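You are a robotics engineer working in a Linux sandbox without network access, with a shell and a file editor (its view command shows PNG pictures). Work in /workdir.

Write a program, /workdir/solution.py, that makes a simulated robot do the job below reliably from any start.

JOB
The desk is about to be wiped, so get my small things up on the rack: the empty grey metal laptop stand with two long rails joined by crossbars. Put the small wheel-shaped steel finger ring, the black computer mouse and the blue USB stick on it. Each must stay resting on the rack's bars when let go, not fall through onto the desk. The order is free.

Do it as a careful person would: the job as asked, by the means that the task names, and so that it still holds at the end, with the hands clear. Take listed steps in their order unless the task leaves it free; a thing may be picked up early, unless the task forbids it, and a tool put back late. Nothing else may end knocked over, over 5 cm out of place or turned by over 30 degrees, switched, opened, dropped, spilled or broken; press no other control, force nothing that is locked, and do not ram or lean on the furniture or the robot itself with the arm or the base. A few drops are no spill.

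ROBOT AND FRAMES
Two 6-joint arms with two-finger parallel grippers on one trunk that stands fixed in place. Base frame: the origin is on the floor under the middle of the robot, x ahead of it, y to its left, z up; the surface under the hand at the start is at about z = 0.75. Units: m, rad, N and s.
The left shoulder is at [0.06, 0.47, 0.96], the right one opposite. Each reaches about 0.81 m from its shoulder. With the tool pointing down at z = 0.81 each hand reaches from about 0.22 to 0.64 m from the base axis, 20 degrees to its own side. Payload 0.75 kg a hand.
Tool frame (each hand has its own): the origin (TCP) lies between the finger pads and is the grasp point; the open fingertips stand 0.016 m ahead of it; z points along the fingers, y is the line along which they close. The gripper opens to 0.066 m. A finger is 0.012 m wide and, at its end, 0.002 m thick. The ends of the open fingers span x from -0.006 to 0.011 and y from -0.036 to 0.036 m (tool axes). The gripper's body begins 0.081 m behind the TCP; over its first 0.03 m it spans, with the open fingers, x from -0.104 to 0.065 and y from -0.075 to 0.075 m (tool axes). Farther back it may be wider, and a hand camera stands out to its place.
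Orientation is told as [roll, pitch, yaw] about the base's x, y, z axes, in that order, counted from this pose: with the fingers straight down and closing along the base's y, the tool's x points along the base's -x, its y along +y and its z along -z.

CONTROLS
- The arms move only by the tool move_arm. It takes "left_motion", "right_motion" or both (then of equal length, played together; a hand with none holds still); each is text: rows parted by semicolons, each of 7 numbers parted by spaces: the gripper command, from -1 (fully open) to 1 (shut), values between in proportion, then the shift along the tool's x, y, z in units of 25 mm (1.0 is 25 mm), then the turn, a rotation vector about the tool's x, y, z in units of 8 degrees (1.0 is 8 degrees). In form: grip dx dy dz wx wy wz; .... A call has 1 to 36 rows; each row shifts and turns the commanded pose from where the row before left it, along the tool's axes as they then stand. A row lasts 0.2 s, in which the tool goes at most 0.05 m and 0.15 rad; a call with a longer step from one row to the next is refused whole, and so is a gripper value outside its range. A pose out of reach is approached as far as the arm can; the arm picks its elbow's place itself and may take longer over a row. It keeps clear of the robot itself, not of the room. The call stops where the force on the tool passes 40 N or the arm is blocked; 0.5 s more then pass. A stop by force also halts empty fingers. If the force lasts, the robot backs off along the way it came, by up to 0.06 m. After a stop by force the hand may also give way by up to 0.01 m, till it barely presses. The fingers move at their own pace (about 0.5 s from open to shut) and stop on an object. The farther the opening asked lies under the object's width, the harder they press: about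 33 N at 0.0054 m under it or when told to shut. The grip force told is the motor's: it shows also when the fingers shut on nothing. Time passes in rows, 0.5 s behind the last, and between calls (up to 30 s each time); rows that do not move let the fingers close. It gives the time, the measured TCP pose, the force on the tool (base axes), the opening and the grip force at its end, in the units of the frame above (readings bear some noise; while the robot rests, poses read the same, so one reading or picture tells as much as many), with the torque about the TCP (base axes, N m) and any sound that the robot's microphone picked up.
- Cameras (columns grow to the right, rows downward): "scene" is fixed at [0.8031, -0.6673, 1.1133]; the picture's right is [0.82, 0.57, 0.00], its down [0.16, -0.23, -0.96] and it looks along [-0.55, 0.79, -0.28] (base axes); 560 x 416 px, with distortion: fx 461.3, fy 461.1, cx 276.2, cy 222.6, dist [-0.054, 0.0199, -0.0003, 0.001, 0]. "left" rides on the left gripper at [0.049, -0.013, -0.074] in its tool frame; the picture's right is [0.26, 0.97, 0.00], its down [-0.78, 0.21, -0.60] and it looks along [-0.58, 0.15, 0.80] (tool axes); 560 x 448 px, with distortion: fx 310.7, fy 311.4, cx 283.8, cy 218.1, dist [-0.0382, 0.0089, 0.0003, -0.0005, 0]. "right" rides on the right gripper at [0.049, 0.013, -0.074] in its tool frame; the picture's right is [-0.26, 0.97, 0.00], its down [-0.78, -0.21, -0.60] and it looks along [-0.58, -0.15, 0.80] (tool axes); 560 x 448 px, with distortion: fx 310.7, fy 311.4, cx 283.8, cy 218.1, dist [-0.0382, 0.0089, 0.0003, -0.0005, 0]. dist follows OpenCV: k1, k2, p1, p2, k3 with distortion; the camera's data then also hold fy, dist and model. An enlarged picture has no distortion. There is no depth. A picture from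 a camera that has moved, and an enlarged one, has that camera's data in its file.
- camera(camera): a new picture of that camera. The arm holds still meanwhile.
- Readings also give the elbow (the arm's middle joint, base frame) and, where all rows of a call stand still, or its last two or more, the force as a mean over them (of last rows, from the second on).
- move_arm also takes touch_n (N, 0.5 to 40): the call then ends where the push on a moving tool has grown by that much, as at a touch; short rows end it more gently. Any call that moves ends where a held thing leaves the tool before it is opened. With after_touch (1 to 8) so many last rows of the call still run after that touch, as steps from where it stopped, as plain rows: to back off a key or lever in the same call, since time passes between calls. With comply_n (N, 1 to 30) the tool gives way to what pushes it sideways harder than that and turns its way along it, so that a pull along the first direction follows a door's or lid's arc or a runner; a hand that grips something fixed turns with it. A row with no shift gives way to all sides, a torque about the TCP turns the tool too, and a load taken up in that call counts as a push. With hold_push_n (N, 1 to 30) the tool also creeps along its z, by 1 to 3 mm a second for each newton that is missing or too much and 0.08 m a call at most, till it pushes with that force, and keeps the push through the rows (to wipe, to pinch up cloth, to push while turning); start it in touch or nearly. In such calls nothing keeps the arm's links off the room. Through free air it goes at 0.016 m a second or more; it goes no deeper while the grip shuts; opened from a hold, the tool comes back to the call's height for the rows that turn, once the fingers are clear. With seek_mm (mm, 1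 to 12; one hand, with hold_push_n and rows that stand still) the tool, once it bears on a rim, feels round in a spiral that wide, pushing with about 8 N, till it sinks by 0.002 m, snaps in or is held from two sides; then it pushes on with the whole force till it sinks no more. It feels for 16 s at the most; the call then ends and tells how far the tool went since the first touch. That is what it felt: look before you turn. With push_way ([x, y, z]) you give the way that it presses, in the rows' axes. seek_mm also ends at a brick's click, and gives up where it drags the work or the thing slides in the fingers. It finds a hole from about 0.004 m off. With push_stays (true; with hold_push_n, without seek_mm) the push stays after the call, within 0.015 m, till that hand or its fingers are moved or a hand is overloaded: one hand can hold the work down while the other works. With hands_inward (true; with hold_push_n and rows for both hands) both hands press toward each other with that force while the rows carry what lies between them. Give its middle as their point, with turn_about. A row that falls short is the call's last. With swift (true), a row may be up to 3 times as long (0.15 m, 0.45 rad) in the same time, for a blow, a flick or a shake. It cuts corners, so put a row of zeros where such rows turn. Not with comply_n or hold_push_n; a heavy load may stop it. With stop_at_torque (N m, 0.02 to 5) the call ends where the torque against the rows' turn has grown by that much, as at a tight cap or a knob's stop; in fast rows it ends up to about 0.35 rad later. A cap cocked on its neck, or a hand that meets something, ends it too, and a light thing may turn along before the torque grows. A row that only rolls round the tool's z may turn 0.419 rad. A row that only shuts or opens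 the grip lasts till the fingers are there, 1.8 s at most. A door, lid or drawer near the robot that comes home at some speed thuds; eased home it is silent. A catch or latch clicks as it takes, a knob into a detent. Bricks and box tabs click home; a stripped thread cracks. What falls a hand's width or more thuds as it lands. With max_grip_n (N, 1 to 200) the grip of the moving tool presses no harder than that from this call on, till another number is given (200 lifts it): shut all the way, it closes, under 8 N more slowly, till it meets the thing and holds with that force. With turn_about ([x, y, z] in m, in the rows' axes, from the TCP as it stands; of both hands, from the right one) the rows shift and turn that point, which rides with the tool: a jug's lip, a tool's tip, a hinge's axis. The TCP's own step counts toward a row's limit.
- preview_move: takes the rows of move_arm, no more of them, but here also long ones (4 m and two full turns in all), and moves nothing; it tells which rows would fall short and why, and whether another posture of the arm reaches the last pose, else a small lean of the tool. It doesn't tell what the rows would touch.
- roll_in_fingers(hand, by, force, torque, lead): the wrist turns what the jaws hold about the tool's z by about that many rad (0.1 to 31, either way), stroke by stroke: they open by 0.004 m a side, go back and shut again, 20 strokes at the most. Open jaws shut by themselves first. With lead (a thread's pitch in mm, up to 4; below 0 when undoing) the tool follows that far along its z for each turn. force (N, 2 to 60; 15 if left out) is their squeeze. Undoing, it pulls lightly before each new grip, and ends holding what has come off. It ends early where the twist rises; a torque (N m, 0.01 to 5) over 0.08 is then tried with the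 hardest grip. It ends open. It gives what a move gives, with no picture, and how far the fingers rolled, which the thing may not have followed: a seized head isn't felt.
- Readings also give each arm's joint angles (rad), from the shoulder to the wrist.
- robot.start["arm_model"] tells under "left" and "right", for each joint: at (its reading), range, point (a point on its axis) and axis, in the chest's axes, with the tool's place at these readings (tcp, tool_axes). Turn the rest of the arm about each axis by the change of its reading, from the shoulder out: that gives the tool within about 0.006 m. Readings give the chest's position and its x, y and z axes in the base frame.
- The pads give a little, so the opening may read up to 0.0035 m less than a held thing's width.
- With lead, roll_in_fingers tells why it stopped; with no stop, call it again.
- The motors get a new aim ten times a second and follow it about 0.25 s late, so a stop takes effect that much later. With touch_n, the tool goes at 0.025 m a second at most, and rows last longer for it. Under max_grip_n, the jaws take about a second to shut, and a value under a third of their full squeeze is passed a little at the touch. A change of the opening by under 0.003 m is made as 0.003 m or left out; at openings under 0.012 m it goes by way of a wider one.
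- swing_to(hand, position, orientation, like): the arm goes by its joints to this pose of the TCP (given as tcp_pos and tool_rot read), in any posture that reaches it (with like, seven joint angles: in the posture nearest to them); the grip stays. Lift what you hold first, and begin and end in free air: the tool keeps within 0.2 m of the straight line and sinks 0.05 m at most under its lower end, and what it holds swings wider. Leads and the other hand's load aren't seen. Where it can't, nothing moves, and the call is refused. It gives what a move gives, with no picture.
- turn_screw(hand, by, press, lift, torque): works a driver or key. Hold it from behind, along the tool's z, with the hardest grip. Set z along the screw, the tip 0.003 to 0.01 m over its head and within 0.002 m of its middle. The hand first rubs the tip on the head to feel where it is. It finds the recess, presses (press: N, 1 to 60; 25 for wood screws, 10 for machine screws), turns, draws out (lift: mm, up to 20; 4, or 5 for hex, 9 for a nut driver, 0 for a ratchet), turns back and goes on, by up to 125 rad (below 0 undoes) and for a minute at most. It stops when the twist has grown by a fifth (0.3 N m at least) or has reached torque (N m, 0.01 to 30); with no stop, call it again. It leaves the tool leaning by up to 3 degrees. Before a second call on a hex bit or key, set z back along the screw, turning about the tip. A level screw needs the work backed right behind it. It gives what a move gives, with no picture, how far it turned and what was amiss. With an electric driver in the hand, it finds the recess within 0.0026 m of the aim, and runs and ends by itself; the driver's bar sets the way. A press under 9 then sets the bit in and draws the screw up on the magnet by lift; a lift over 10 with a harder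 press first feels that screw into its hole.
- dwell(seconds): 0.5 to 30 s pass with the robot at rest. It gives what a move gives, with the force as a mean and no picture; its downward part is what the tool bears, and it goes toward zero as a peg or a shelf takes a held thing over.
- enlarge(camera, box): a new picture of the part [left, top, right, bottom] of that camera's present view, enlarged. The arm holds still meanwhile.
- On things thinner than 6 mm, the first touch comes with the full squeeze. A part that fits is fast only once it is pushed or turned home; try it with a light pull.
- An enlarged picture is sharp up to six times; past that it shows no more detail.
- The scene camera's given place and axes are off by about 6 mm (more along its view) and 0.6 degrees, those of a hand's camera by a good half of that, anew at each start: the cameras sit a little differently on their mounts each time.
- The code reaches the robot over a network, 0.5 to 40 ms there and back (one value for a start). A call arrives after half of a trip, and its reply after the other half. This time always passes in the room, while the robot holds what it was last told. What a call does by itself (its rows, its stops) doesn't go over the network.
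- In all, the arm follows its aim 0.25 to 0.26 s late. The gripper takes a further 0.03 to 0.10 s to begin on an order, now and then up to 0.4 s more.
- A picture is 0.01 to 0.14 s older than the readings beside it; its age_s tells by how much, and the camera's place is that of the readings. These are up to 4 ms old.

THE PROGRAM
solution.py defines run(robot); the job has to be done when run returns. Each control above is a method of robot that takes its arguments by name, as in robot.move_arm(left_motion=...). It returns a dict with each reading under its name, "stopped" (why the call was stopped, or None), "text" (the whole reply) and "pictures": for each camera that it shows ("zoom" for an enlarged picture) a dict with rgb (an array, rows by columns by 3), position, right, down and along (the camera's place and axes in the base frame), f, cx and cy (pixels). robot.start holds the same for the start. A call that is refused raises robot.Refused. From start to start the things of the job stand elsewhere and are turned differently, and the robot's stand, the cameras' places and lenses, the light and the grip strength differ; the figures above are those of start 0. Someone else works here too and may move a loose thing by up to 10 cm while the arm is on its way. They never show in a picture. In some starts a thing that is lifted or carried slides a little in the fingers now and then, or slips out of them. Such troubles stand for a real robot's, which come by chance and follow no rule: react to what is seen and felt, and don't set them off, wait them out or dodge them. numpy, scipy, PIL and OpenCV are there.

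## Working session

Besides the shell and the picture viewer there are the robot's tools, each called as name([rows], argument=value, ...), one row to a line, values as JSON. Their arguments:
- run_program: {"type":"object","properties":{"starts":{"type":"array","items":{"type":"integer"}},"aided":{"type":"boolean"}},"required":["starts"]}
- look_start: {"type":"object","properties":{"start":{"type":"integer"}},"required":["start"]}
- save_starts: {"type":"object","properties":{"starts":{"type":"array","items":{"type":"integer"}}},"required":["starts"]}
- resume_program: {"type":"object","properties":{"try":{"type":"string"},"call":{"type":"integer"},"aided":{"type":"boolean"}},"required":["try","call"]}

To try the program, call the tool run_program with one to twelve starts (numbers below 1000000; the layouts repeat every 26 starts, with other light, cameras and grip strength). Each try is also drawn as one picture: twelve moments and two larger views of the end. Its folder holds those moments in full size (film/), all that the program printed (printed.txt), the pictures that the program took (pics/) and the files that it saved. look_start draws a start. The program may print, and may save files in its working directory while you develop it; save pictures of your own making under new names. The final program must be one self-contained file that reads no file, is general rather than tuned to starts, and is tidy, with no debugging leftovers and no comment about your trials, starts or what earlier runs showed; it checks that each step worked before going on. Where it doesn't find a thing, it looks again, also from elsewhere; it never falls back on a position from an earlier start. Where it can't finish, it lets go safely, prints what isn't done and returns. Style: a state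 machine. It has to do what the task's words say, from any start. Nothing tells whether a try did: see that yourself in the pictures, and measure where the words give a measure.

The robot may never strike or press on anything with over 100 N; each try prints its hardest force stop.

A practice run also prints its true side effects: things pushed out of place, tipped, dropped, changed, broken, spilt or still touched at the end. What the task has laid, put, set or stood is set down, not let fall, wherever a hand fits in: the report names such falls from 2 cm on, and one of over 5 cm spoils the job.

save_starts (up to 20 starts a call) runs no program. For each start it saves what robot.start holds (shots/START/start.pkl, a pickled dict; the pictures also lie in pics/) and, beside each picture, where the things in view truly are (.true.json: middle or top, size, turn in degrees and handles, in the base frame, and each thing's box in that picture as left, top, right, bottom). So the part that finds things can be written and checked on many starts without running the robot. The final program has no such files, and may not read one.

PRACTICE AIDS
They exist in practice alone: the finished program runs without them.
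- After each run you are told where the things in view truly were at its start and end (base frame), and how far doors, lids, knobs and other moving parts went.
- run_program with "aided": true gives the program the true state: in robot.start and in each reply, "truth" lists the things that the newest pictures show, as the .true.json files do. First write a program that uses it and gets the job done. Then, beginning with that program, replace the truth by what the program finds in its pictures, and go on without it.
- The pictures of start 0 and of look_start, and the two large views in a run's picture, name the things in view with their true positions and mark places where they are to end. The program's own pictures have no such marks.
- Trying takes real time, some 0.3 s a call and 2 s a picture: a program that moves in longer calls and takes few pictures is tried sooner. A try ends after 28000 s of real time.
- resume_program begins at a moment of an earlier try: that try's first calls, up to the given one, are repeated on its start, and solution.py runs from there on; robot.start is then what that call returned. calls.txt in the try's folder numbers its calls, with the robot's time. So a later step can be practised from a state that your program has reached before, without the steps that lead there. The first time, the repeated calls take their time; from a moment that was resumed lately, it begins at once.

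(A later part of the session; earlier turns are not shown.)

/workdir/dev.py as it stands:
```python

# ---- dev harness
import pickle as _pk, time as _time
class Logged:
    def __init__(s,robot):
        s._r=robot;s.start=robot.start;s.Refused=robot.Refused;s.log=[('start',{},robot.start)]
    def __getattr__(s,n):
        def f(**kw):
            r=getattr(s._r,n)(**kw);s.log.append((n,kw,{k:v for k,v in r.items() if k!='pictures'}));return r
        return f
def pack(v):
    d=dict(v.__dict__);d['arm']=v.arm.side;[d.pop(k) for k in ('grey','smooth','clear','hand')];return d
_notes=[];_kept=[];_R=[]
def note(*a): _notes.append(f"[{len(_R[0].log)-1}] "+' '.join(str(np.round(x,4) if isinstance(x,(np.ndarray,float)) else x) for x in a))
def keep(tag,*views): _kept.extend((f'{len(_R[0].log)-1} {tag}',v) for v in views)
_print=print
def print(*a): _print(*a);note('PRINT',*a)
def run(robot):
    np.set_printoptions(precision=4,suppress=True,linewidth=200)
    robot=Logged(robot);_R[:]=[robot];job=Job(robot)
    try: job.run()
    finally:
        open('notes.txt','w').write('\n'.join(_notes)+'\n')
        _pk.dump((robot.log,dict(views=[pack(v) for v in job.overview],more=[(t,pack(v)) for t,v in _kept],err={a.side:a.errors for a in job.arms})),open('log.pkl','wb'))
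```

```bash
cd /workdir; ls; wc -l src/*.py dev.py; cat src/10_geometry.py src/20_arm.py
```

```text
an1.py
an2.py
an3.py
an4.py
ba.py
base.py
build.sh
dev.py
exp2.py
explore1.py
jlog.py
kin.py
mont.py
mouse_marks.pkl
moves.py
off.py
pics
pics.py
plan_survey.py
runs
shots
slides.py
solution.py
src
start0
summ.py
t.py
trace.py
v
vox.pkl
  259 src/10_geometry.py
  182 src/20_arm.py
  152 src/30_calib.py
  108 src/40_outline.py
  357 src/50_things.py
  122 src/60_plan.py
  329 src/70_job.py
   24 dev.py
 1533 total
import copy
import itertools
from dataclasses import dataclass
from enum import Enum, auto
from typing import NamedTuple

import cv2
import numpy as np
from scipy import ndimage
from scipy.optimize import least_squares
from scipy.spatial.distance import cdist
from scipy.spatial.transform import Rotation

DESK_Z = 0.75
FULL_OPENING = 0.066
SIDES = {"left": 1.0, "right": -1.0}
UP = np.array([0.0, 0.0, 1.0])
FINGERS_DOWN = np.diag([-1.0, 1.0, -1.0])


class Trouble(Exception):
    """A step did not work out; the text says how."""


# ---------------------------------------------------------------- geometry

def turn(vector):
    return Rotation.from_rotvec(vector).as_matrix()


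def turn_between(a, b):
    """Rotation vector, in base axes, that takes orientation a to b."""
    return Rotation.from_matrix(b @ a.T).as_rotvec()


def about_z(angle):
    return turn([0.0, 0.0, angle])


def heading(angle):
    return np.array([np.cos(angle), np.sin(angle), 0.0])


def wrap(angle, period=2 * np.pi):
    return (angle + period / 2) % period - period / 2


def hand_axes(yaw, lean=0.0, bank=0.0):
    """Fingers down, leaning ahead by lean and to the hand's left by bank."""
    return about_z(yaw) @ turn([bank, 0, 0]) @ turn([0, -lean, 0]) @ FINGERS_DOWN


class Pose(NamedTuple):
    """Where a thing or a hand is: the place of its origin, and its axes as columns."""
    place: np.ndarray
    axes: np.ndarray

    @classmethod
    def level(cls, x, y, z, yaw):
        return cls(np.array([x, y, z], float), about_z(yaw))

    @property
    def yaw(self):
        return float(np.arctan2(self.axes[1, 0], self.axes[0, 0]))

    @property
    def tilt(self):
        return float(np.arccos(np.clip(self.axes[2, 2], -1, 1)))

    @property
    def inverse(self):
        return Pose(-self.axes.T @ self.place, self.axes.T)

    def __matmul__(self, other):
        return Pose(self.world(other.place), self.axes @ other.axes)

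    def shifted(self, shift):
        return Pose(self.place + shift, self.axes)

    def at_height(self, z):
        return self.shifted((z - self.place[2]) * UP)

    def world(self, points):
        return np.asarray(points, float) @ self.axes.T + self.place

    def local(self, points):
        return (np.asarray(points, float) - self.place) @ self.axes


class Box(NamedTuple):
    """A block between two corners, in the frame of a pose."""
    pose: Pose
    low: tuple
    high: tuple

    def points(self, spacing):
        """Points all through the block, its corners among them."""
        lines = [np.linspace(a, b, 2 + int((b - a) / spacing)) for a, b in zip(self.low, self.high)]
        return self.pose.world(list(itertools.product(*lines)))

    def distances(self, points):
        local = self.pose.local(points)
        return np.linalg.norm(np.maximum(np.maximum(self.low - local, local - self.high), 0), axis=-1)


class Chain:
    """Kinematics of one arm, in its joint readings."""

    MOVING = [0, 1, 3, 4, 5, 6]

    def __init__(self, start, side):
        model = start["arm_model"][side]
        origin = np.array(start["chest position"])
        chest = np.array(start["chest axes"]).T
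        self.zero = np.array(model["at"])[self.MOVING]
        self.limits = np.array(model["range"])[self.MOVING]
        self.points = np.array(model["point"])[self.MOVING] @ chest.T + origin
        axes = np.array(model["axis"])[self.MOVING] @ chest.T
        self.axes = axes / np.linalg.norm(axes, axis=1, keepdims=True)
        self.skews = np.cross(np.eye(3), self.axes[:, None, :])
        self.tcp = chest @ model["tcp"] + origin
        self.tool = Rotation.from_matrix(chest @ np.array(model["tool_axes"]).T).as_matrix()
        self.shoulder = self.points[1]
        self.hand_length = float(np.linalg.norm(self.tcp - self.points[4]))

    def frames(self, q):
        """Tool place and axes, and each joint's axis and point."""
        rot, shift = np.eye(3), np.zeros(3)
        axes, points = [], []
        for axis, point, skew, angle in zip(self.axes, self.points, self.skews, q - self.zero):
            axes.append(rot @ axis)
            points.append(rot @ point + shift)
            step = np.eye(3) + np.sin(angle) * skew + (1 - np.cos(angle)) * skew @ skew
            shift = shift + rot @ (point - step @ point)
            rot = rot @ step
        return rot @ self.tcp + shift, rot @ self.tool, np.array(axes), np.array(points)

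    def pose(self, q):
        return Pose(*self.frames(q)[:2])

    def stretch(self, place, axes):
        """Distance from the shoulder to the wrist at this tool pose."""
        return float(np.linalg.norm(place - self.hand_length * axes[:, 2] - self.shoulder))

    def solve(self, place, axes, q):
        """Joint angles near q for a tool pose, or None."""
        q = np.array(q, float)
        for _ in range(60):
            at, rot, joint_axes, points = self.frames(q)
            error = np.r_[place - at, turn_between(rot, axes)]
            if np.abs(error).max() < 1e-5:
                return q
            jac = np.vstack([np.cross(joint_axes, at - points).T, joint_axes.T])
            step = np.linalg.solve(jac.T @ jac + 1e-6 * np.eye(6), jac.T @ error)
            q += step * min(1.0, 0.25 / np.abs(step).max())
        return None


# ---------------------------------------------------------------- pictures

class View:
    """A hand camera's picture, placed by the arm's present calibration."""

    def __init__(self, picture, arm):
        self.arm, self.q, self.opening = arm, arm.q.copy(), arm.opening
        self.rgb = np.asarray(picture["rgb"], np.uint8)
        self.height, self.width = self.rgb.shape[:2]
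        self.grey = np.log(self.rgb.mean(2, dtype=np.float32) + 8)
        self.smooth = cv2.GaussianBlur(self.grey, (0, 0), 0.8)
        self.focal = np.array([picture["f"], picture.get("fy", picture["f"])], float)
        self.centre = np.array([picture["cx"], picture["cy"]], float)
        self.dist = np.array(picture.get("dist", np.zeros(5)), float)
        told = np.array([picture["right"], picture["down"], picture["along"]]).T
        place, axes = arm.chain.pose(self.q)
        self.mount_axes = axes.T @ Rotation.from_matrix(told).as_matrix()
        self.mount_place = axes.T @ (np.array(picture["position"]) - place)
        self.refresh()

    def refresh(self):
        self.place, self.axes = self.pose_with(self.arm.errors)
        self.hand = self.arm.chain.pose(self.q + self.arm.errors[:6])
        margin = 0.002 if self.arm.errors.any() else 0.006
        finger = (FINGER_HULL[:, None] + [0, self.opening / 2, 0] + margin * CUBE).reshape(-1, 3)
        self.clear = self.clear_of([self.hand.world(finger * [1, side, 1]) for side in (-1, 1)])

    def pose_with(self, errors):
        """Camera pose, given joint offsets (6), mount shift (3) and mount turn (3)."""
        place, axes = self.arm.chain.pose(self.q + errors[:6])
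        return (place + axes @ (self.mount_place + errors[6:9]),
                axes @ turn(errors[9:12]) @ self.mount_axes)

    def project(self, points):
        """Pixels of base frame points; far outside the picture for points out of view."""
        local = (np.asarray(points, float) - self.place) @ self.axes
        depth = np.maximum(local[..., 2], 1e-3)
        x, y = np.clip(local[..., 0] / depth, -3, 3), np.clip(local[..., 1] / depth, -3, 3)
        k1, k2, p1, p2, _ = self.dist
        r2 = x * x + y * y
        gain = 1 + r2 * (k1 + k2 * r2)
        bent = np.stack([x * gain + 2 * p1 * x * y + p2 * (r2 + 2 * x * x),
                         y * gain + p1 * (r2 + 2 * y * y) + 2 * p2 * x * y], -1)
        return np.where(local[..., 2:] > 1e-3, bent * self.focal + self.centre, -1e4)

    def slopes(self, pixels):
        """Undistorted camera coordinates at unit depth."""
        lens = np.array([[self.focal[0], 0, self.centre[0]], [0, self.focal[1], self.centre[1]], [0, 0, 1]])
        flat = np.asarray(pixels, float).reshape(-1, 1, 2)
        return cv2.undistortPoints(flat, lens, self.dist).reshape(-1, 2)

    def rays(self, pixels):
        slopes = self.slopes(pixels)
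        rays = np.c_[slopes, np.ones(len(slopes))] @ self.axes.T
        return rays / np.linalg.norm(rays, axis=1, keepdims=True)

    def on_plane(self, pixels, z):
        rays = self.rays(pixels)
        return self.place + rays * ((z - self.place[2]) / np.minimum(rays[:, 2:], -1e-3))

    def sample(self, image, points):
        """An image's values at a grid of base frame points."""
        pixels = self.project(points).astype(np.float32)
        return cv2.remap(image, pixels[..., 0], pixels[..., 1], cv2.INTER_LINEAR)

    def shows(self, points):
        """Which base frame points lie in the picture and clear of the fingers."""
        column, row = np.moveaxis(np.round(self.project(points)).astype(int), -1, 0)
        inside = (column > 1) & (column < self.width - 2) & (row > 1) & (row < self.height - 2)
        return inside & self.clear[np.where(inside, row, 0), np.where(inside, column, 0)]

    def clear_of(self, hulls):
        """Pixels that the convex hulls of sets of base frame points do not cover."""
        mask = np.ones((self.height, self.width), np.uint8)
        for hull in hulls:
            local = (hull - self.place) @ self.axes
            pixels = local[:, :2] / np.maximum(local[:, 2:], 0.004) * self.focal + self.centre
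            cv2.fillConvexPoly(mask, cv2.convexHull(np.round(pixels).astype(np.int32)), 0)
        return mask > 0

    def without(self, boxes):
        """The same view, with the parts that boxes cover left out."""
        view = copy.copy(self)
        view.clear = self.clear & self.clear_of([box.points(1.0) for box in boxes])
        return view


def level_grid(low, high, z, step):
    """Points of a level plane; rows run along x, columns along y."""
    x, y = np.meshgrid(np.arange(low[0], high[0], step), np.arange(low[1], high[1], step), indexing="ij")
    return np.stack([x, y, np.full_like(x, z)], -1)


# The middle of the fingertips in tool axes, and half their width.
TIP, TIP_HALF = np.array([0.0025, 0.0, 0.016]), 0.006
CUBE = np.array(list(itertools.product((-1.0, 1.0), repeat=3)))
# Corners of one finger in tool axes, y counted outward from its pad.
FINGER_HULL = np.array([
    [-0.006, 0.0, 0.016], [0.006, 0.0, 0.016], [-0.006, 0.003, 0.016], [0.006, 0.003, 0.016],
    [-0.018, 0.0, -0.06], [0.018, 0.0, -0.06], [-0.018, 0.04, -0.06], [0.018, 0.04, -0.06],
    [-0.012, 0.03, -0.03], [0.018, 0.03, -0.03]])


# ---------------------------------------------------------------- the arms

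class Arm:
    """Moves one hand to true poses, allowing for joint offsets and joint friction."""

    MAX_STRETCH, CRUISE = 0.595, 0.86
    DEAD_BAND = 0.0007
    REVERSAL = np.array([0.001, 0.004, 0.004, 0.002, 0.002, 0.0])
    ROW_SHIFT, ROW_TURN, ROW_TIME = 0.025, np.radians(8), 0.2

    def __init__(self, robot, side):
        self.robot, self.side, self.sign = robot, side, SIDES[side]
        self.chain = Chain(robot.start, side)
        self.errors = np.zeros(12)
        self.grip = -1.0
        self.read(robot.start)
        self.aim = self.chain.pose(self.q)
        self.way = np.zeros(6)

    def read(self, reply):
        angles = np.array(reply[self.side + "_joint angles"])[Chain.MOVING]
        axes = Rotation.from_euler("xyz", reply[self.side + "_tool_rot"]).as_matrix() @ FINGERS_DOWN
        finer = self.chain.solve(np.array(reply[self.side + "_tcp_pos"]), axes, angles)
        self.q = finer if finer is not None and np.abs(finer - angles).max() < 0.02 else angles
        self.opening = reply[self.side + "_opening"]
        self.squeeze = reply[self.side + "_finger_force"]

    @property
    def pose(self):
        return self.chain.pose(self.q + self.errors[:6])

    def joints_for(self, place, axes, near=None):
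        """Joint readings for a true tool pose, or None where it is out of reach."""
        if self.chain.stretch(place, axes) > self.MAX_STRETCH:
            return None
        offsets = self.errors[:6]
        q = self.chain.solve(place, axes, (self.q if near is None else near) + offsets)
        if q is None:
            return None
        q = q - offsets
        low, high = self.chain.limits.T
        return q if np.all((q > low + 0.06) & (q < high - 0.06)) and q[2] > 0.3 else None

    def reaches(self, hand):
        return self.joints_for(*hand, self.chain.zero) is not None

    def lead(self, q, way):
        """How far the joints' aims are expected to lie from q when they come to rest moving that way."""
        wrist = self.chain.frames(q)[3][4]
        reach = np.hypot(*(wrist - self.chain.shoulder)[:2])
        friction = np.array([0.0025, 0.004 + 0.031 * reach, 0.0075, 0.0025, 0.004, 0.004])
        sag = np.array([0.0, 0.052 * (reach - 0.31), 0.0, 0.0, 0.0, 0.0])
        return friction * way - sag

    def path_to(self, place, axes, speed):
        """Joint readings, row by row, along a straight line."""
        here, now = self.pose
        spin = turn_between(now, axes)
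        count = int(np.ceil(max(np.linalg.norm(place - here) / (speed * self.ROW_TIME),
                                np.linalg.norm(spin) / 0.09, 1)))
        path, q = [], self.q
        for share in np.arange(1, count + 1) / count:
            at, rot = here + share * (place - here), turn(share * spin) @ now
            if share < 1:
                at = self.within_reach(at, rot)
            q = self.joints_for(at, rot, q)
            if q is None:
                raise Trouble(f"the {self.side} hand cannot reach {np.round(place, 3)}")
            path.append(q)
        return path

    def within_reach(self, place, axes, spare=0.002):
        """The place, drawn in level toward the shoulder as far as needed."""
        inward = (self.chain.shoulder - place) * [1, 1, 0]
        inward /= np.linalg.norm(inward)
        for _ in range(4):
            place = place + inward * max(0.0, self.chain.stretch(place, axes) + spare - self.MAX_STRETCH)
        return place

    def row_to(self, place, axes):
        """Rows that take the aim to a pose."""
        shift, spin = place - self.aim[0], turn_between(self.aim[1], axes)
        count = int(np.ceil(max(np.linalg.norm(shift) / 0.045, np.linalg.norm(spin) / 0.14, 1)))
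        rows = []
        for _ in range(count):
            at, rot = self.aim
            rows.append(np.r_[self.grip, rot.T @ shift / count / self.ROW_SHIFT,
                              rot.T @ spin / count / self.ROW_TURN])
            self.aim = at + shift / count, turn(spin / count) @ rot
        return rows

    def send(self, rows, **options):
        """Plays rows, which have to run to their end."""
        for first in range(0, len(rows), 36):
            text = ";".join(" ".join(f"{value:.6f}" for value in row) for row in rows[first:first + 36])
            reply = self.robot.move_arm(**{self.side + "_motion": text}, **options)
            self.read(reply)
            if reply["stopped"]:
                self.aim, self.way = self.chain.pose(self.q), np.zeros(6)
                raise Trouble(f"the {self.side} arm stopped: {reply['stopped']}")

    def follow(self, path):
        """Runs through joint readings to their end, aiming ahead by as much as the joints trail."""
        aimed = self.chain.solve(*self.aim, self.q)
        bias = 0.0 if aimed is None else np.clip(aimed - self.q - self.lead(self.q, self.way), -0.03, 0.03)
        rows, anchor = [], self.q
        for q in path:
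            moving = np.abs(q - anchor) > self.DEAD_BAND
            self.way, anchor = np.where(moving, np.sign(q - anchor), self.way), np.where(moving, q, anchor)
            rows += self.row_to(*self.chain.pose(q + self.lead(q, self.way) + bias))
        self.send(rows + self.row_to(*self.aim))

    def go(self, hand, speed=0.15):
        self.follow(self.path_to(*hand, speed))

    def nudge(self, hand):
        """A short move that trades a little turn of the hand for not reversing stiff joints."""
        place, axes, joint_axes, points = self.chain.frames(self.q + self.errors[:6])
        scale = np.r_[[0.0005] * 3, [0.012] * 3]
        slope = np.vstack([np.cross(joint_axes, place - points).T, joint_axes.T]) / scale[:, None]
        miss = np.r_[hand.place - place, turn_between(axes, hand.axes)] / scale
        options = []
        for free in itertools.product((0, 1), repeat=3):
            step = np.linalg.lstsq(slope * np.r_[free, 1, 1, 1], miss, rcond=None)[0] * np.r_[free, 1, 1, 1]
            doubt = (step * self.way < 0) * np.linalg.norm(slope, axis=0) * self.REVERSAL
            options.append((np.sum((slope @ step - miss) ** 2) + np.sum(doubt ** 2), step))
        step = min(options, key=lambda option: option[0])[1]
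        self.follow([self.q + step * share for share in (0.5, 1.0)])

    def settle(self, hand, speed, tolerance=0.0015, nudges=2):
        """Moves to a pose and corrects the miss; gives the distance left."""
        self.go(hand, speed)
        for _ in range(nudges):
            note("   settle", (self.pose.place - hand.place) * 1000)
            if np.linalg.norm(self.pose.place - hand.place) < tolerance:
                break
            self.nudge(hand)
        note("   settled", (self.pose.place - hand.place) * 1000)
        return float(np.linalg.norm(self.pose.place - hand.place))

    def raised(self, hand, z):
        """The pose, at least as high as z and within reach."""
        hand = hand.at_height(max(hand.place[2], z))
        return Pose(self.within_reach(*hand), hand.axes)

    def travel(self, hand):
        """Goes to a pose over the top of whatever lies on the desk."""
        if np.linalg.norm((hand.place - self.pose.place)[:2]) > 0.03:
            if self.pose.place[2] < self.CRUISE - 0.01:
                self.go(self.raised(self.pose, self.CRUISE))
            if np.linalg.norm(turn_between(self.pose.axes, hand.axes)) > 2.4:
                self.go(self.raised(Pose(self.pose.place, FINGERS_DOWN), self.CRUISE))
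            if hand.place[2] < self.CRUISE:
                self.go(self.raised(hand, self.CRUISE))
        self.go(hand)

    def park(self):
        home = Pose(np.array([0.30, 0.38 * self.sign, 1.0]), FINGERS_DOWN)
        if np.linalg.norm(self.pose.place - home.place) > 0.03:
            self.travel(home)

    def set_opening(self, opening, **options):
        self.grip = float(np.clip(1 - 2 * opening / FULL_OPENING, -1, 1))
        self.send(self.row_to(*self.aim) * 3, **options)

    def look(self):
        self.read(self.robot.dwell(seconds=0.5))
        return View(self.robot.camera(camera=self.side)["pictures"][self.side], self)

    def zoom(self, view, points):
        """An enlarged picture of the present view around base frame points, or None."""
        pixels = view.project(points)
        size = np.array([view.width, view.height])
        low, high = np.maximum(pixels.min(0), 0), np.minimum(pixels.max(0), size)
        if np.any(high - low < 8):
            return None
        half = size * np.clip(((high - low) / size).max(), 1 / 5, 1.0) / 2
        middle = np.clip((low + high) / 2, half, size - half)
        box = [int(round(value)) for value in (*(middle - half), *(middle + half))]
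        return View(self.robot.enlarge(camera=self.side, box=box)["pictures"]["zoom"], self)
```

```bash
cd /workdir; cat src/50_things.py
```

```text
# ---------------------------------------------------------------- the things of the job

DESK_LOW, DESK_HIGH = np.array([0.19, -0.60]), np.array([0.85, 0.60])


def desk_patch(view, z, step, reach=0.33):
    """A level grid over the part of the desk that a camera sees from near by."""
    border = np.array([(x, y) for x in (0, view.width) for y in (0, view.height)], float)
    corners = view.on_plane(border, z)[:, :2]
    low = np.max([view.place[:2] - reach, corners.min(0) - 0.01, DESK_LOW], 0)
    high = np.min([view.place[:2] + reach, corners.max(0) + 0.01, DESK_HIGH], 0)
    return level_grid(low, np.maximum(high, low + 20 * step), z, step)


def colours(view, grid):
    return np.moveaxis(view.sample(view.rgb, grid).astype(float), -1, 0)


def blobs(mask, grid, seen):
    """Grid points of each patch of a mask, and whether the patch is wholly in view."""
    labels = cv2.connectedComponents((mask & seen).astype(np.uint8))[1]
    rim = ~ndimage.binary_erosion(seen, iterations=2)
    for label, box in enumerate(ndimage.find_objects(labels), 1):
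        inside = labels[box] == label
        if inside.sum() > 10:
            yield grid[box][inside], not np.any(inside & rim[box])


def long_way(points):
    """Heading of the longest extent of points, and their length and width."""
    sizes, ways = np.linalg.eigh(np.cov(points[:, :2].T))
    return float(np.arctan2(ways[1, 1], ways[0, 1])), *np.sqrt(12 * np.maximum(sizes[::-1], 0))


def merged(sightings, gap, gain):
    """Scored poses, the best first; those within gap of a better one hand it the share gain of their score."""
    groups = []
    for score, pose in sorted(sightings, key=lambda sighting: -sighting[0]):
        near = [group for group in groups if np.linalg.norm((group[1].place - pose.place)[:2]) < gap]
        if near:
            near[0][0] += gain * score
        else:
            groups.append([score, pose])
    return sorted(groups, key=lambda group: -group[0])


class Rack:
    """The laptop stand. Its frame lies in the rails' tops, x running up the rails from the lips."""

    RAIL_Y, RAIL_HALF, LOW_END, HIGH_END = 0.0724, 0.013, -0.106, 0.1085
    BARS_X, BAR_HALF, BAR_Z = (-0.003, 0.077), 0.0075, -0.0024
    HEIGHT, SLOPE = 0.017, 0.06

    def __init__(self):
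        self.pose, self.lost = None, True
        inner, parts = self.RAIL_Y - self.RAIL_HALF, []
        for y in (-self.RAIL_Y, self.RAIL_Y):
            right, left, low, high = y - self.RAIL_HALF, y + self.RAIL_HALF, self.LOW_END + 0.012, self.HIGH_END
            corners = [(low, right, 0), (high, right, 0), (high, left, 0), (low, left, 0)]
            parts += [Outline.along(corners[k:k + 2], 0.005) for k in range(3)]
        for x in self.BARS_X:
            low, high = x - self.BAR_HALF, x + self.BAR_HALF
            parts.append(Outline.along([(high, -inner, self.BAR_Z), (high, inner, self.BAR_Z)], 0.005))
            parts.append(Outline.along([(low, inner, self.BAR_Z), (low, -inner, self.BAR_Z)], 0.005))
        self.outline = Outline.join(parts)

    def rails(self):
        return [Box(self.pose, (self.LOW_END, y - self.RAIL_HALF, -0.03), (self.HIGH_END, y + self.RAIL_HALF, 0))
                for y in (-self.RAIL_Y, self.RAIL_Y)]

    def crossbars(self):
        return [Box(self.pose, (x - self.BAR_HALF, -self.RAIL_Y, -0.03), (x + self.BAR_HALF, self.RAIL_Y, self.BAR_Z))
                for x in self.BARS_X]

    def lips(self):
        return [Box(self.pose, (self.LOW_END - 0.004, y - 0.023, -0.02), (self.LOW_END + 0.006, y + 0.023, 0.025))
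                for y in (-self.RAIL_Y, self.RAIL_Y)]

    def support(self, pose, sole):
        """How far the middle of a sole lies inside the bars under it, and whether a rail is among them."""
        points = pose.world(sole)
        points = points - np.outer(self.pose.local(points)[:, 2] + 0.01, self.pose.axes[:, 2])
        on_rail, on_bar = (np.min([box.distances(points) for box in boxes], 0) == 0
                           for boxes in (self.rails(), self.crossbars()))
        borne = (1000 * sole[on_rail | on_bar, :2]).astype(np.float32)
        if len(borne) < 3:
            return -1.0, False
        return cv2.pointPolygonTest(cv2.convexHull(borne), (0.0, 0.0), True) / 1000, bool(on_rail.any())

    def bears(self, thing):
        """Whether a thing lies flat on the bars, with its middle well inside them."""
        local = self.pose.inverse @ thing.pose
        margin, _ = self.support(thing.pose, thing.sole())
        note("on rack", local.place * 1000, np.degrees([local.yaw, local.tilt]), margin)
        return -0.007 < local.place[2] < 0.009 and local.tilt < 0.15 and margin > thing.FIRM_MARGIN

    def guess(self, views):
        """The pose at which the bars' edges best match the edges seen from above."""
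        step, half = 0.0025, 60
        grid = level_grid((0.1, -0.5), (0.8, 0.5), DESK_Z + self.HEIGHT, step)
        edges, weight = np.zeros((2, *grid.shape[:2]), np.float32), 0.5
        for view in views:
            seen = view.shows(grid) & (np.linalg.norm(grid - view.place, axis=2) < 0.5)
            seen = ndimage.binary_erosion(seen, iterations=3)
            slope = np.array(np.gradient(cv2.GaussianBlur(view.sample(view.smooth, grid), (0, 0), 1.0)))
            edges += seen * slope / np.hypot(np.hypot(*slope), 0.05)
            weight = weight + seen
        edges = (edges / weight).astype(np.float32)
        options = []
        for yaw in np.radians(np.arange(-180, 180, 3)):
            cells = np.round(self.outline.points @ about_z(yaw).T / step).astype(int) + half
            inward = np.cross(UP, self.outline.ways @ about_z(yaw).T)
            match = 0
            for k in (0, 1):
                stamp = np.zeros((2 * half + 1, 2 * half + 1), np.float32)
                np.add.at(stamp, (cells[:, 0], cells[:, 1]), inward[:, k])
                match = match + cv2.matchTemplate(edges[k], stamp, cv2.TM_CCORR)
            row, column = np.unravel_index(match.argmax(), match.shape)
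            options.append((match[row, column], yaw, grid[row + half, column + half]))
        _, yaw, place = max(options, key=lambda option: option[0])
        return Pose(place, about_z(yaw) @ turn([0, -self.SLOPE, 0]))

    def fit(self, views, pose):
        """The pose as the pictures bear it out, or None."""
        pose, share, visible = fit_outline(self.outline, views, pose, [0.01, 0.01, 0.004, 0.024, 0.024, 0.05],
                                           (0.007, 0.004, 0.002), 0.1)
        note("rack fit", pose.place, np.degrees(Rotation.from_matrix(pose.axes).as_euler("xyz")), share, visible)
        return pose if share > 0.5 and visible > 200 else None

    def confirm(self, views):
        """Whether the pictures show the edges where they are expected; a small shift, clearly seen, is taken over."""
        pose, share, visible = fit_outline(self.outline, views, self.pose, [0.01, 0.01, 1e-4, 1e-3, 1e-3, 0.05],
                                           (0.007, 0.004, 0.002), 0.1)
        note("rack follow", (pose.place - self.pose.place) * 1000, share, visible)
        if visible > 150 and share > 0.85:
            self.pose = pose
        pose, share, visible = fit_outline(self.outline, views, self.pose, [0.002] * 3 + [0.003] * 3, (0.004, 0.002), 0.1)
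        note("rack check", (pose.place - self.pose.place) * 1000, share, visible)
        return visible < 10 or share > 0.45


class Grip(NamedTuple):
    """A way to take a thing: at which point of it, at which headings of the hand, and with how much to spare."""
    point: tuple
    yaws: tuple
    width: float
    opening: float
    drawback: float = 0.0

    TIP_GAP = 0.0025

    def hold(self, yaw, lean, bank):
        """The hand's pose in the thing's frame, with the fingertips just over its underside."""
        axes = hand_axes(yaw, lean, bank)
        dip = TIP_HALF * abs(axes[2, 0]) + self.opening / 2 * abs(axes[2, 1])
        beyond = (self.point[2] - self.TIP_GAP - dip) / -axes[2, 2]
        return Pose(self.point - axes @ (TIP - beyond * UP), axes)


class Thing:
    """A thing to go on the rack. Its frame lies in the middle of its underside.

    Each kind tells its SIZE, the shape of its SOLE, its GRIPS, how hard it is gripped (SQUEEZE),
    the cost of a sideways tilt of the hand (BANK_COST) and its headings along a rail (YAWS)."""

    FIRM_MARGIN, SQUEEZE, BANK_COST = 0.005, 15, 200
    YAWS = (0.0, np.pi)

    def __init__(self):
        self.pose = None
        self.placed = False
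        self.failures = 0
        self.failed_transfers = []

    def box(self, pose):
        length, width, height = self.SIZE
        return Box(pose, (-length / 2, -width / 2, 0.0), (length / 2, width / 2, height))

    def sole(self):
        """Points of the flat of the underside."""
        half = np.array(self.SOLE) / 2
        points = np.array([(x, y, 0) for x in np.linspace(-1, 1, 41) for y in np.linspace(-1, 1, 21)])
        return points[np.sum(np.abs(points) ** self.SQUARENESS, 1) <= 1] * np.r_[half, 0]

    def guesses(self, views, heights):
        """Poses at which the pictures seem to show the thing; clear ones near its last known place come first."""
        found = [(score / (1 + (z - DESK_Z) / 0.2), pose)
                 for z in heights for score, pose in merged(self.sightings(views, z), 0.006, 0.5)]
        if self.pose:
            found = [(score / (1 + np.sum((pose.place - self.pose.place) ** 2) / 0.25 ** 2), pose) for score, pose in found]
        return [pose for _, pose in merged(found, 0.015, 0.0)]

    def goals(self, rack):
        """Resting poses in the rack's frame, each with its drawback: by default, along a rail."""
        return [(Pose.level(x, y, 0.0, yaw), ((x + 0.045) / 0.1) ** 2)
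                for x in np.arange(-0.06, 0.08, 0.015) for y in (-rack.RAIL_Y, rack.RAIL_Y) for yaw in self.YAWS]


class Ring(Thing):
    name = "ring"
    SIZE, SOLE, SQUARENESS = (0.0216, 0.0216, 0.008), (0.0216, 0.0216), 2
    YAWS = tuple(np.radians(np.arange(0, 360, 30)))
    GRIPS = [Grip((0.0, 0.0, 0.005), YAWS, 0.021, 0.038)]
    RADIUS, WALL = 0.00995, 0.0017

    def __init__(self):
        super().__init__()
        circle = np.array([heading(angle) for angle in np.linspace(0, 2 * np.pi, 49)])
        self.rim = Outline.along(self.RADIUS * circle + self.SIZE[2] * UP, 0.0013, self.WALL)
        self.edges = Outline.join([Outline.along((self.RADIUS + side) * circle + self.SIZE[2] * UP, 0.0013, shade=0)
                                   for side in (-self.WALL / 2, self.WALL / 2)])

    def sightings(self, views, z):
        """Scored places where a bright circle of the ring's size shows."""
        step, found = 0.0007, []
        for view in views:
            grid = desk_patch(view, z + self.SIZE[2], step, 0.25)
            grey, seen = view.sample(view.grey, grid), view.shows(grid)
            ridge = np.tanh((cv2.GaussianBlur(grey, (0, 0), 0.9) - cv2.GaussianBlur(grey, (0, 0), 3.0)) / 0.1) * seen
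            ridge, rounds = np.pad(ridge, 20), []
            for radius in (self.RADIUS, 0.4 * self.RADIUS):
                shifts = [20 + np.round(radius / step * heading(angle)[:2]).astype(int)
                          for angle in np.arange(24) * np.pi / 12]
                rounds.append(np.array([ridge[i:i + len(grey), j:j + grey.shape[1]] for i, j in shifts]))
            arcs = rounds[0].reshape(8, 3, *grey.shape).mean(1)
            score = (arcs.mean(0) + arcs.min(0)) / 2 - np.abs(rounds[1]).mean(0) / 2
            peaks = (score > 0.4) & (score == ndimage.maximum_filter(score, 15))
            found += [(score[i, j], Pose.level(*grid[i, j, :2], z, 0.0)) for i, j in np.argwhere(peaks)]
        return found

    def fit(self, views, pose, rise):
        """The pose as the pictures bear it out, or None; rise is how far its height may be off."""
        spread, fits = [0.01, 0.01, rise, 5 * rise, 5 * rise, 1e-4], []
        for lift in (0.0, -1.5 * rise, 1.5 * rise):
            rough = fit_outline(self.rim, views, pose.shifted(lift * UP), spread, (0.004, 0.002, 0.001), 0.03)[0]
            fits.append(fit_outline(self.edges, views, rough, spread, (0.0007, 0.0004), 0.04))
        pose, share, visible = max(fits, key=lambda fit: fit[1])
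        note("ring fit", pose.place, np.degrees(pose.tilt), share, visible)
        return pose if share > 0.5 and visible > 50 else None


class Stick(Thing):
    """Its x runs toward the plug."""

    name = "USB stick"
    SIZE, SOLE, SQUARENESS = (0.058, 0.018, 0.009), (0.05, 0.016), 8
    GRIPS = [Grip((-0.003, 0.0, 0.005), (0.0, np.pi), 0.017, 0.036),
             Grip((-0.001, 0.0, 0.005), (-np.pi / 2, np.pi / 2), 0.057, FULL_OPENING, 15.0)]
    BODY_LENGTH, BODY_MIDDLE = 0.045, np.array([-0.0075, 0.0, 0.0045])

    def blue_patches(self, view, z):
        """Poses of the blue patches of the body's size in one picture."""
        step, width = 0.0007, self.SIZE[1]
        grid = desk_patch(view, z + self.BODY_MIDDLE[2], step)
        red, green, blue = colours(view, grid)
        mask = ndimage.binary_fill_holes((blue - red > 0.22 * blue + 6) & (blue - green > 0.08 * blue))
        for points, whole in blobs(mask, grid, view.shows(grid)):
            yaw, long, wide = long_way(points)
            if (whole and 0.8 < long / self.BODY_LENGTH < 1.25 and 0.8 < wide / width < 1.55
                    and len(points) * step ** 2 > 0.8 * long * wide):
                middle = points.mean(0)
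                beyond = np.linspace(0.004, 0.01, 5)[:, None] + long / 2
                shine = view.sample(view.smooth, middle + np.array([beyond, -beyond]) * heading(yaw)).mean(1)
                axes = about_z(yaw + np.pi * (shine[1] > shine[0]))
                yield Pose(middle - axes @ self.BODY_MIDDLE, axes)

    def sightings(self, views, z):
        return [(1 / np.linalg.norm(view.place - pose.at_height(DESK_Z).place), pose)
                for view in views for pose in self.blue_patches(view, z)]

    def fit(self, views, pose, rise):
        """The pose as the pictures bear it out, or None; rise is how far its height may be off."""
        seen = [(view, found) for view in views for found in self.blue_patches(view, pose.place[2])
                if np.linalg.norm(found.place - pose.place) < 0.025]
        if len(seen) < len(views):
            return None
        origins = np.array([view.place for view, _ in seen])
        middles = np.array([found.world(self.BODY_MIDDLE) for _, found in seen])
        middle, firmness = meet(origins, middles - origins)
        if firmness < 0.02 or rise < 0.001:
            middle = middles.mean(0)
        axes = seen[-1][1].axes
        axes = axes @ about_z(np.pi) if axes[:, 0] @ pose.axes[:, 0] < -0.9 else axes
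        note("stick fit", middle, firmness)
        return Pose(middle - axes @ self.BODY_MIDDLE, axes)


class Mouse(Thing):
    """Its x runs toward the buttons."""

    name = "mouse"
    SIZE, SOLE, SQUARENESS = (0.123, 0.062, 0.038), (0.11, 0.054), 3
    GRIPS = [Grip((-0.018, 0.0, 0.009), (0.0, np.pi), 0.06, FULL_OPENING)]
    FIRM_MARGIN, SQUEEZE, BANK_COST = 0.008, 20, 50
    SIDE_BUTTONS = np.array([[8.9, 26.3, 22.9], [24.4, 26.2, 19.0]]) / 1000
    LOGO = np.array([
        [-43.6, -44.9, -46.7, -46.3, -44.0, -41.0, -39.0, -36.9, -34.4, -32.4, -32.4, -33.9, -35.2],
        [-3.8, -1.7, 0.8, 4.1, 5.7, 5.4, 5.4, 5.7, 5.4, 3.4, 1.0, -1.2, -2.9],
        [31.9, 31.1, 30.2, 30.5, 31.4, 32.9, 34.0, 34.8, 35.6, 36.7, 37.1, 36.5, 36.1]]).T / 1000
    SEAM = np.array([
        [4.7] * 7,
        [-22.8, -17.2, -9.4, -0.4, 8.4, 15.4, 21.5],
        [29.3, 33.9, 36.4, 33.9, 36.6, 34.7, 31.1]]).T / 1000
    WHEEL = np.array([[25, 0, 32.5], [29, 0, 32.0], [33, 0, 30.5], [37, 0, 28.0]]) / 1000
    GAPS = (np.array([[8, 3.6, 35.1], [19, 3.6, 32.0]]) / 1000,
            np.array([[42, 3.6, 22.3], [50, 3.6, 18.5], [57, 3.6, 14.4]]) / 1000)

    def __init__(self):
        super().__init__()
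        parts = [Outline.along(self.LOGO, 0.001, 0.0006, 1, (-0.45, 0, 0.89)),
                 Outline.along(self.SEAM, 0.002, 0.001, -1, (0.1, 0, 0.99)),
                 Outline.along(self.WHEEL, 0.001, 0.006, -1, (0.6, 0, 0.6))]
        parts += [Outline.along(button + np.outer([-1, 1], [0.005, 0, -0.0012]), 0.001, 0.003, 1, (0, 0.6, 0.8))
                  for button in self.SIDE_BUTTONS]
        parts += [Outline.along(gap * [1, side, 1], 0.002, 0.0007, -1, (0, -0.99 * side, 0.14))
                  for gap in self.GAPS for side in (-1, 1)]
        self.outline = Outline.join(parts)

    def sightings(self, views, z):
        """Poses that put the side buttons on a cyan streak, scored by how well the other marks match."""
        streaks, buttons = [], self.SIDE_BUTTONS.mean(0)
        for view in views:
            grid = desk_patch(view, z + buttons[2], 0.0007)
            red, green, blue = colours(view, grid)
            cyan = (np.minimum(green, blue) - red > 0.2 * green + 3) & (np.abs(blue - green) < 0.2 * green)
            for points, _ in blobs(ndimage.binary_dilation(cyan, iterations=5), grid, view.shows(grid)):
                yaw, length, width = long_way(points)
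                if 0.025 < length < 0.05 and width < 0.019:
                    streaks.append((length - width, points.mean(0), yaw))
        found = []
        for _, middle, yaw in sorted(streaks, key=lambda streak: -streak[0])[:8]:
            near = [view for view in views if np.linalg.norm(view.place - middle) < 0.42]
            for axes in (about_z(yaw), about_z(yaw + np.pi)):
                pose, share, _ = fit_outline(self.outline, near, Pose(middle - axes @ buttons, axes),
                                             [0.01, 0.01, 0.002, 1e-4, 1e-4, 0.2], (0.006, 0.004, 0.002), 0.04)
                found.append((share ** 4, pose))
        return found

    def fit(self, views, pose, rise):
        """The pose as the pictures bear it out, or None; rise is how far its height may be off."""
        pose, share, visible = fit_outline(self.outline, views, pose, [0.01, 0.01, rise, 5 * rise, 5 * rise, 0.1],
                                           (0.004, 0.002, 0.001), 0.04)
        note("mouse fit", pose.place, np.degrees([pose.yaw, pose.tilt]), share, visible)
        return pose if share > 0.6 and visible > 30 else None

    def goals(self, rack):
        """Resting poses across the crossbars, in the rack's frame, each with its drawback."""
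        goals, sole = [], self.sole()
        for x, y, slant in itertools.product((0.027, 0.037, 0.047), np.linspace(-0.06, 0.06, 9), np.linspace(-0.6, 0.6, 7)):
            margin, on_rail = rack.support(rack.pose @ Pose.level(x, y, 0.0, slant), sole)
            if margin > 0.016:
                drawback = (max(0.0, 0.027 - margin) / 0.005) ** 2 + on_rail + slant ** 2 + (y / 0.06) ** 2
                drawback += ((x - 0.037) / 0.015) ** 2
                goals += [(Pose.level(x, y, 0.0 if on_rail else rack.BAR_Z, slant + yaw), drawback) for yaw in self.YAWS]
        return goals
```

```bash
cd /workdir; cat src/60_plan.py dev.py build.sh
```

```text
# ---------------------------------------------------------------- choosing poses for the hands

BASE = Pose.level(0, 0, 0, 0)
SHELF = Box(BASE, (-0.5, -1.0, 0.0), (0.185, 1.0, 0.84))
DESK_CLUTTER = Box(BASE, (0.0, -1.0, 0.0), (1.2, 1.0, DESK_Z + 0.025))
HAND_BODY = np.vstack([Box(BASE, (-0.104, -0.04, -0.083), (0.065, 0.04, -0.081)).points(0.02),
                       Box(BASE, (-0.04, -0.075, -0.083), (0.04, 0.075, -0.081)).points(0.02),
                       Box(BASE, (0.035, -0.03, -0.062), (0.068, 0.03, -0.06)).points(0.02)])
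LEANS, BANKS = np.radians(np.arange(-30, 41, 5)), np.radians(np.arange(-10, 11, 5))
SIGHT = np.array([-0.025, 0.0, 0.115])
LOW_CARRY = DESK_Z + 0.043


class Transfer(NamedTuple):
    """Which arm moves a thing in which grip, its hand's pose in the thing's frame and the thing's goal in the rack's."""
    arm: Arm
    grip: Grip
    hold: Pose
    goal: Pose


def hand_points(opening):
    """Points on the outside of the hand, in tool axes."""
    back = np.arange(0.0, 0.077, 0.005)
    fingers = [np.c_[TIP[0] + x * (TIP_HALF + 0.16 * back),
                     y * (opening / 2 + out * (0.003 + np.minimum(0.6 * back, 0.037))), TIP[2] - back]
               for x in (-1, 0, 1) for y in (-1, 1) for out in (0, 1)]
    return np.vstack([*fingers, HAND_BODY])


def crowding(points, boxes):
    """A cost that grows as points come near to boxes, and steeply where they touch."""
    gaps = np.array([box.distances(points).min() for box in boxes])
    return np.sum((np.maximum(0.014 - gaps, 0) / 0.002) ** 2 + (np.maximum(0.003 - gaps, 0) / 0.0002) ** 2)


def strain(arm, hand):
    """A cost that grows as the arm has to stretch or twist; infinite beyond its reach."""
    stretch, twist = arm.chain.stretch(*hand), abs(np.arctan2(-hand.axes[0, 1], hand.axes[1, 1]))
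    if stretch > arm.MAX_STRETCH - 0.003 or twist > 1.9:
        return np.inf
    return (max(0.0, stretch - 0.565) / 0.015) ** 2 + (twist / 1.5) ** 2


def carry_height(thing, transfer, start, goal, obstacles):
    """The lowest height at which a held thing and the hand pass all obstacles on the straight way to a goal."""
    points = np.vstack([thing.box(BASE).points(0.012), transfer.hold.world(hand_points(transfer.grip.width))])
    shift, spin = goal.place - start.place, turn_between(start.axes, goal.axes)
    way = [Pose(start.place + share * shift, turn(share * spin) @ start.axes) for share in np.linspace(0, 1, 25)]
    swept = np.vstack([pose.at_height(0.0).world(points) for pose in way])
    height = max(LOW_CARRY, goal.place[2] + 0.015)
    while min(box.distances(swept + height * UP).min() for box in obstacles) < 0.007 and height < LOW_CARRY + 0.04:
        height += 0.005
    return height


def plan_picks(arms, thing, obstacles):
    """Every arm, grip and hold with which a thing can be taken where it lies, with its cost."""
    for arm, grip in itertools.product(arms, thing.GRIPS):
        hand = hand_points(grip.opening)
        for yaw, lean, bank in itertools.product(grip.yaws, LEANS, BANKS):
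            hold = grip.hold(yaw, lean, bank)
            pick = thing.pose @ hold
            cost = grip.drawback + strain(arm, pick) + (lean / 0.35) ** 2 + thing.BANK_COST * bank ** 2
            if np.isfinite(cost):
                cost += crowding(pick.world(hand), obstacles) + crowding(pick.world(HAND_BODY), [DESK_CLUTTER]) / 10
                cost += sum(failed.arm is arm and np.linalg.norm(turn_between(failed.hold.axes, hold.axes)) < 0.1
                            for failed in thing.failed_transfers)
                yield cost, arm, grip, hold


def plan_transfer(arms, thing, rack, others):
    """The least awkward way to take a thing and set it on the rack; others are boxes to keep clear of."""
    goals = [(drawback, goal, rack.pose @ goal) for goal, drawback in thing.goals(rack)]
    goals.sort(key=lambda option: option[0])
    body, obstacles = thing.box(BASE).points(0.012), rack.lips() + others
    picks = plan_picks(arms, thing, [SHELF, *obstacles, *rack.rails(), *rack.crossbars()])
    best, least = None, np.inf
    for pick_cost, arm, grip, hold in sorted(picks, key=lambda pick: pick[0]):
        if pick_cost >= least or not arm.reaches(thing.pose @ hold):
            continue
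        hand = hand_points(grip.opening)
        for drawback, goal, resting in goals:
            transfer, place = Transfer(arm, grip, hold, goal), resting @ hold
            cost = pick_cost + drawback + strain(arm, place)
            if cost < least:
                cost += crowding(np.vstack([place.world(hand), resting.world(body)]), [SHELF, *obstacles])
            if cost < least:
                cost += (carry_height(thing, transfer, thing.pose, resting, obstacles) - LOW_CARRY) / 0.003
            if cost < least and arm.reaches(place):
                best, least = transfer, cost
    if best is None:
        raise Trouble(f"no hand can take the {thing.name} from where it lies to the rack")
    note("plan", thing.name, best.arm.side, round(least, 1), "goal", best.goal.place, round(np.degrees(best.goal.yaw)), best.grip.width,
         "pick rpy", np.degrees(Rotation.from_matrix((thing.pose @ best.hold).axes @ FINGERS_DOWN).as_euler("xyz")).round())
    return best


def plan_lookouts(arms, target):
    """An arm, and two poses from which its camera sees the target from different sides; None if there are none."""
    options = []
    for arm, yaw, lean, bank in itertools.product(arms, (-0.5, 0.0, 0.5), np.arange(-0.5, 0.75, 0.1), np.arange(-0.3, 0.31, 0.1)):
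        axes = hand_axes(yaw, lean, bank)
        hand = Pose(target - axes @ SIGHT, axes)
        hand = hand.at_height(max(hand.place[2], Arm.CRUISE))
        eye = hand.world([0.049, 0.0, -0.074])
        cost = strain(arm, hand) + np.sum(((eye - target)[:2] / 0.08) ** 2) + (bank / 0.4) ** 2
        if np.isfinite(cost):
            options.append((cost + crowding(hand.world(HAND_BODY), [SHELF]), arm, hand, eye))
    chosen = []
    for _ in range(2):
        options.sort(key=lambda option: option[0])
        reachable = (option for option in options if option[1].reaches(option[2]))
        best = next(reachable, None)
        if best is None:
            return None
        chosen.append(best[2])
        options = [(cost + (max(0.0, 0.09 - np.linalg.norm(eye - best[3])) / 0.02) ** 2, arm, hand, eye)
                   for cost, arm, hand, eye in options if arm is best[1]]
    return best[1], chosen

# ---- dev harness
import pickle as _pk, time as _time
class Logged:
    def __init__(s,robot):
        s._r=robot;s.start=robot.start;s.Refused=robot.Refused;s.log=[('start',{},robot.start)]
    def __getattr__(s,n):
        def f(**kw):
            r=getattr(s._r,n)(**kw);s.log.append((n,kw,{k:v for k,v in r.items() if k!='pictures'}));return r
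        return f
def pack(v):
    d=dict(v.__dict__);d['arm']=v.arm.side;[d.pop(k) for k in ('grey','smooth','clear','hand')];return d
_notes=[];_kept=[];_R=[]
def note(*a): _notes.append(f"[{len(_R[0].log)-1}] "+' '.join(str(np.round(x,4) if isinstance(x,(np.ndarray,float)) else x) for x in a))
def keep(tag,*views): _kept.extend((f'{len(_R[0].log)-1} {tag}',v) for v in views)
_print=print
def print(*a): _print(*a);note('PRINT',*a)
def run(robot):
    np.set_printoptions(precision=4,suppress=True,linewidth=200)
    robot=Logged(robot);_R[:]=[robot];job=Job(robot)
    try: job.run()
    finally:
        open('notes.txt','w').write('\n'.join(_notes)+'\n')
        _pk.dump((robot.log,dict(views=[pack(v) for v in job.overview],more=[(t,pack(v)) for t,v in _kept],err={a.side:a.errors for a in job.arms})),open('log.pkl','wb'))
cd /workdir; cat src/[1-8]*.py dev.py > solution.py; python -c "import solution"
```

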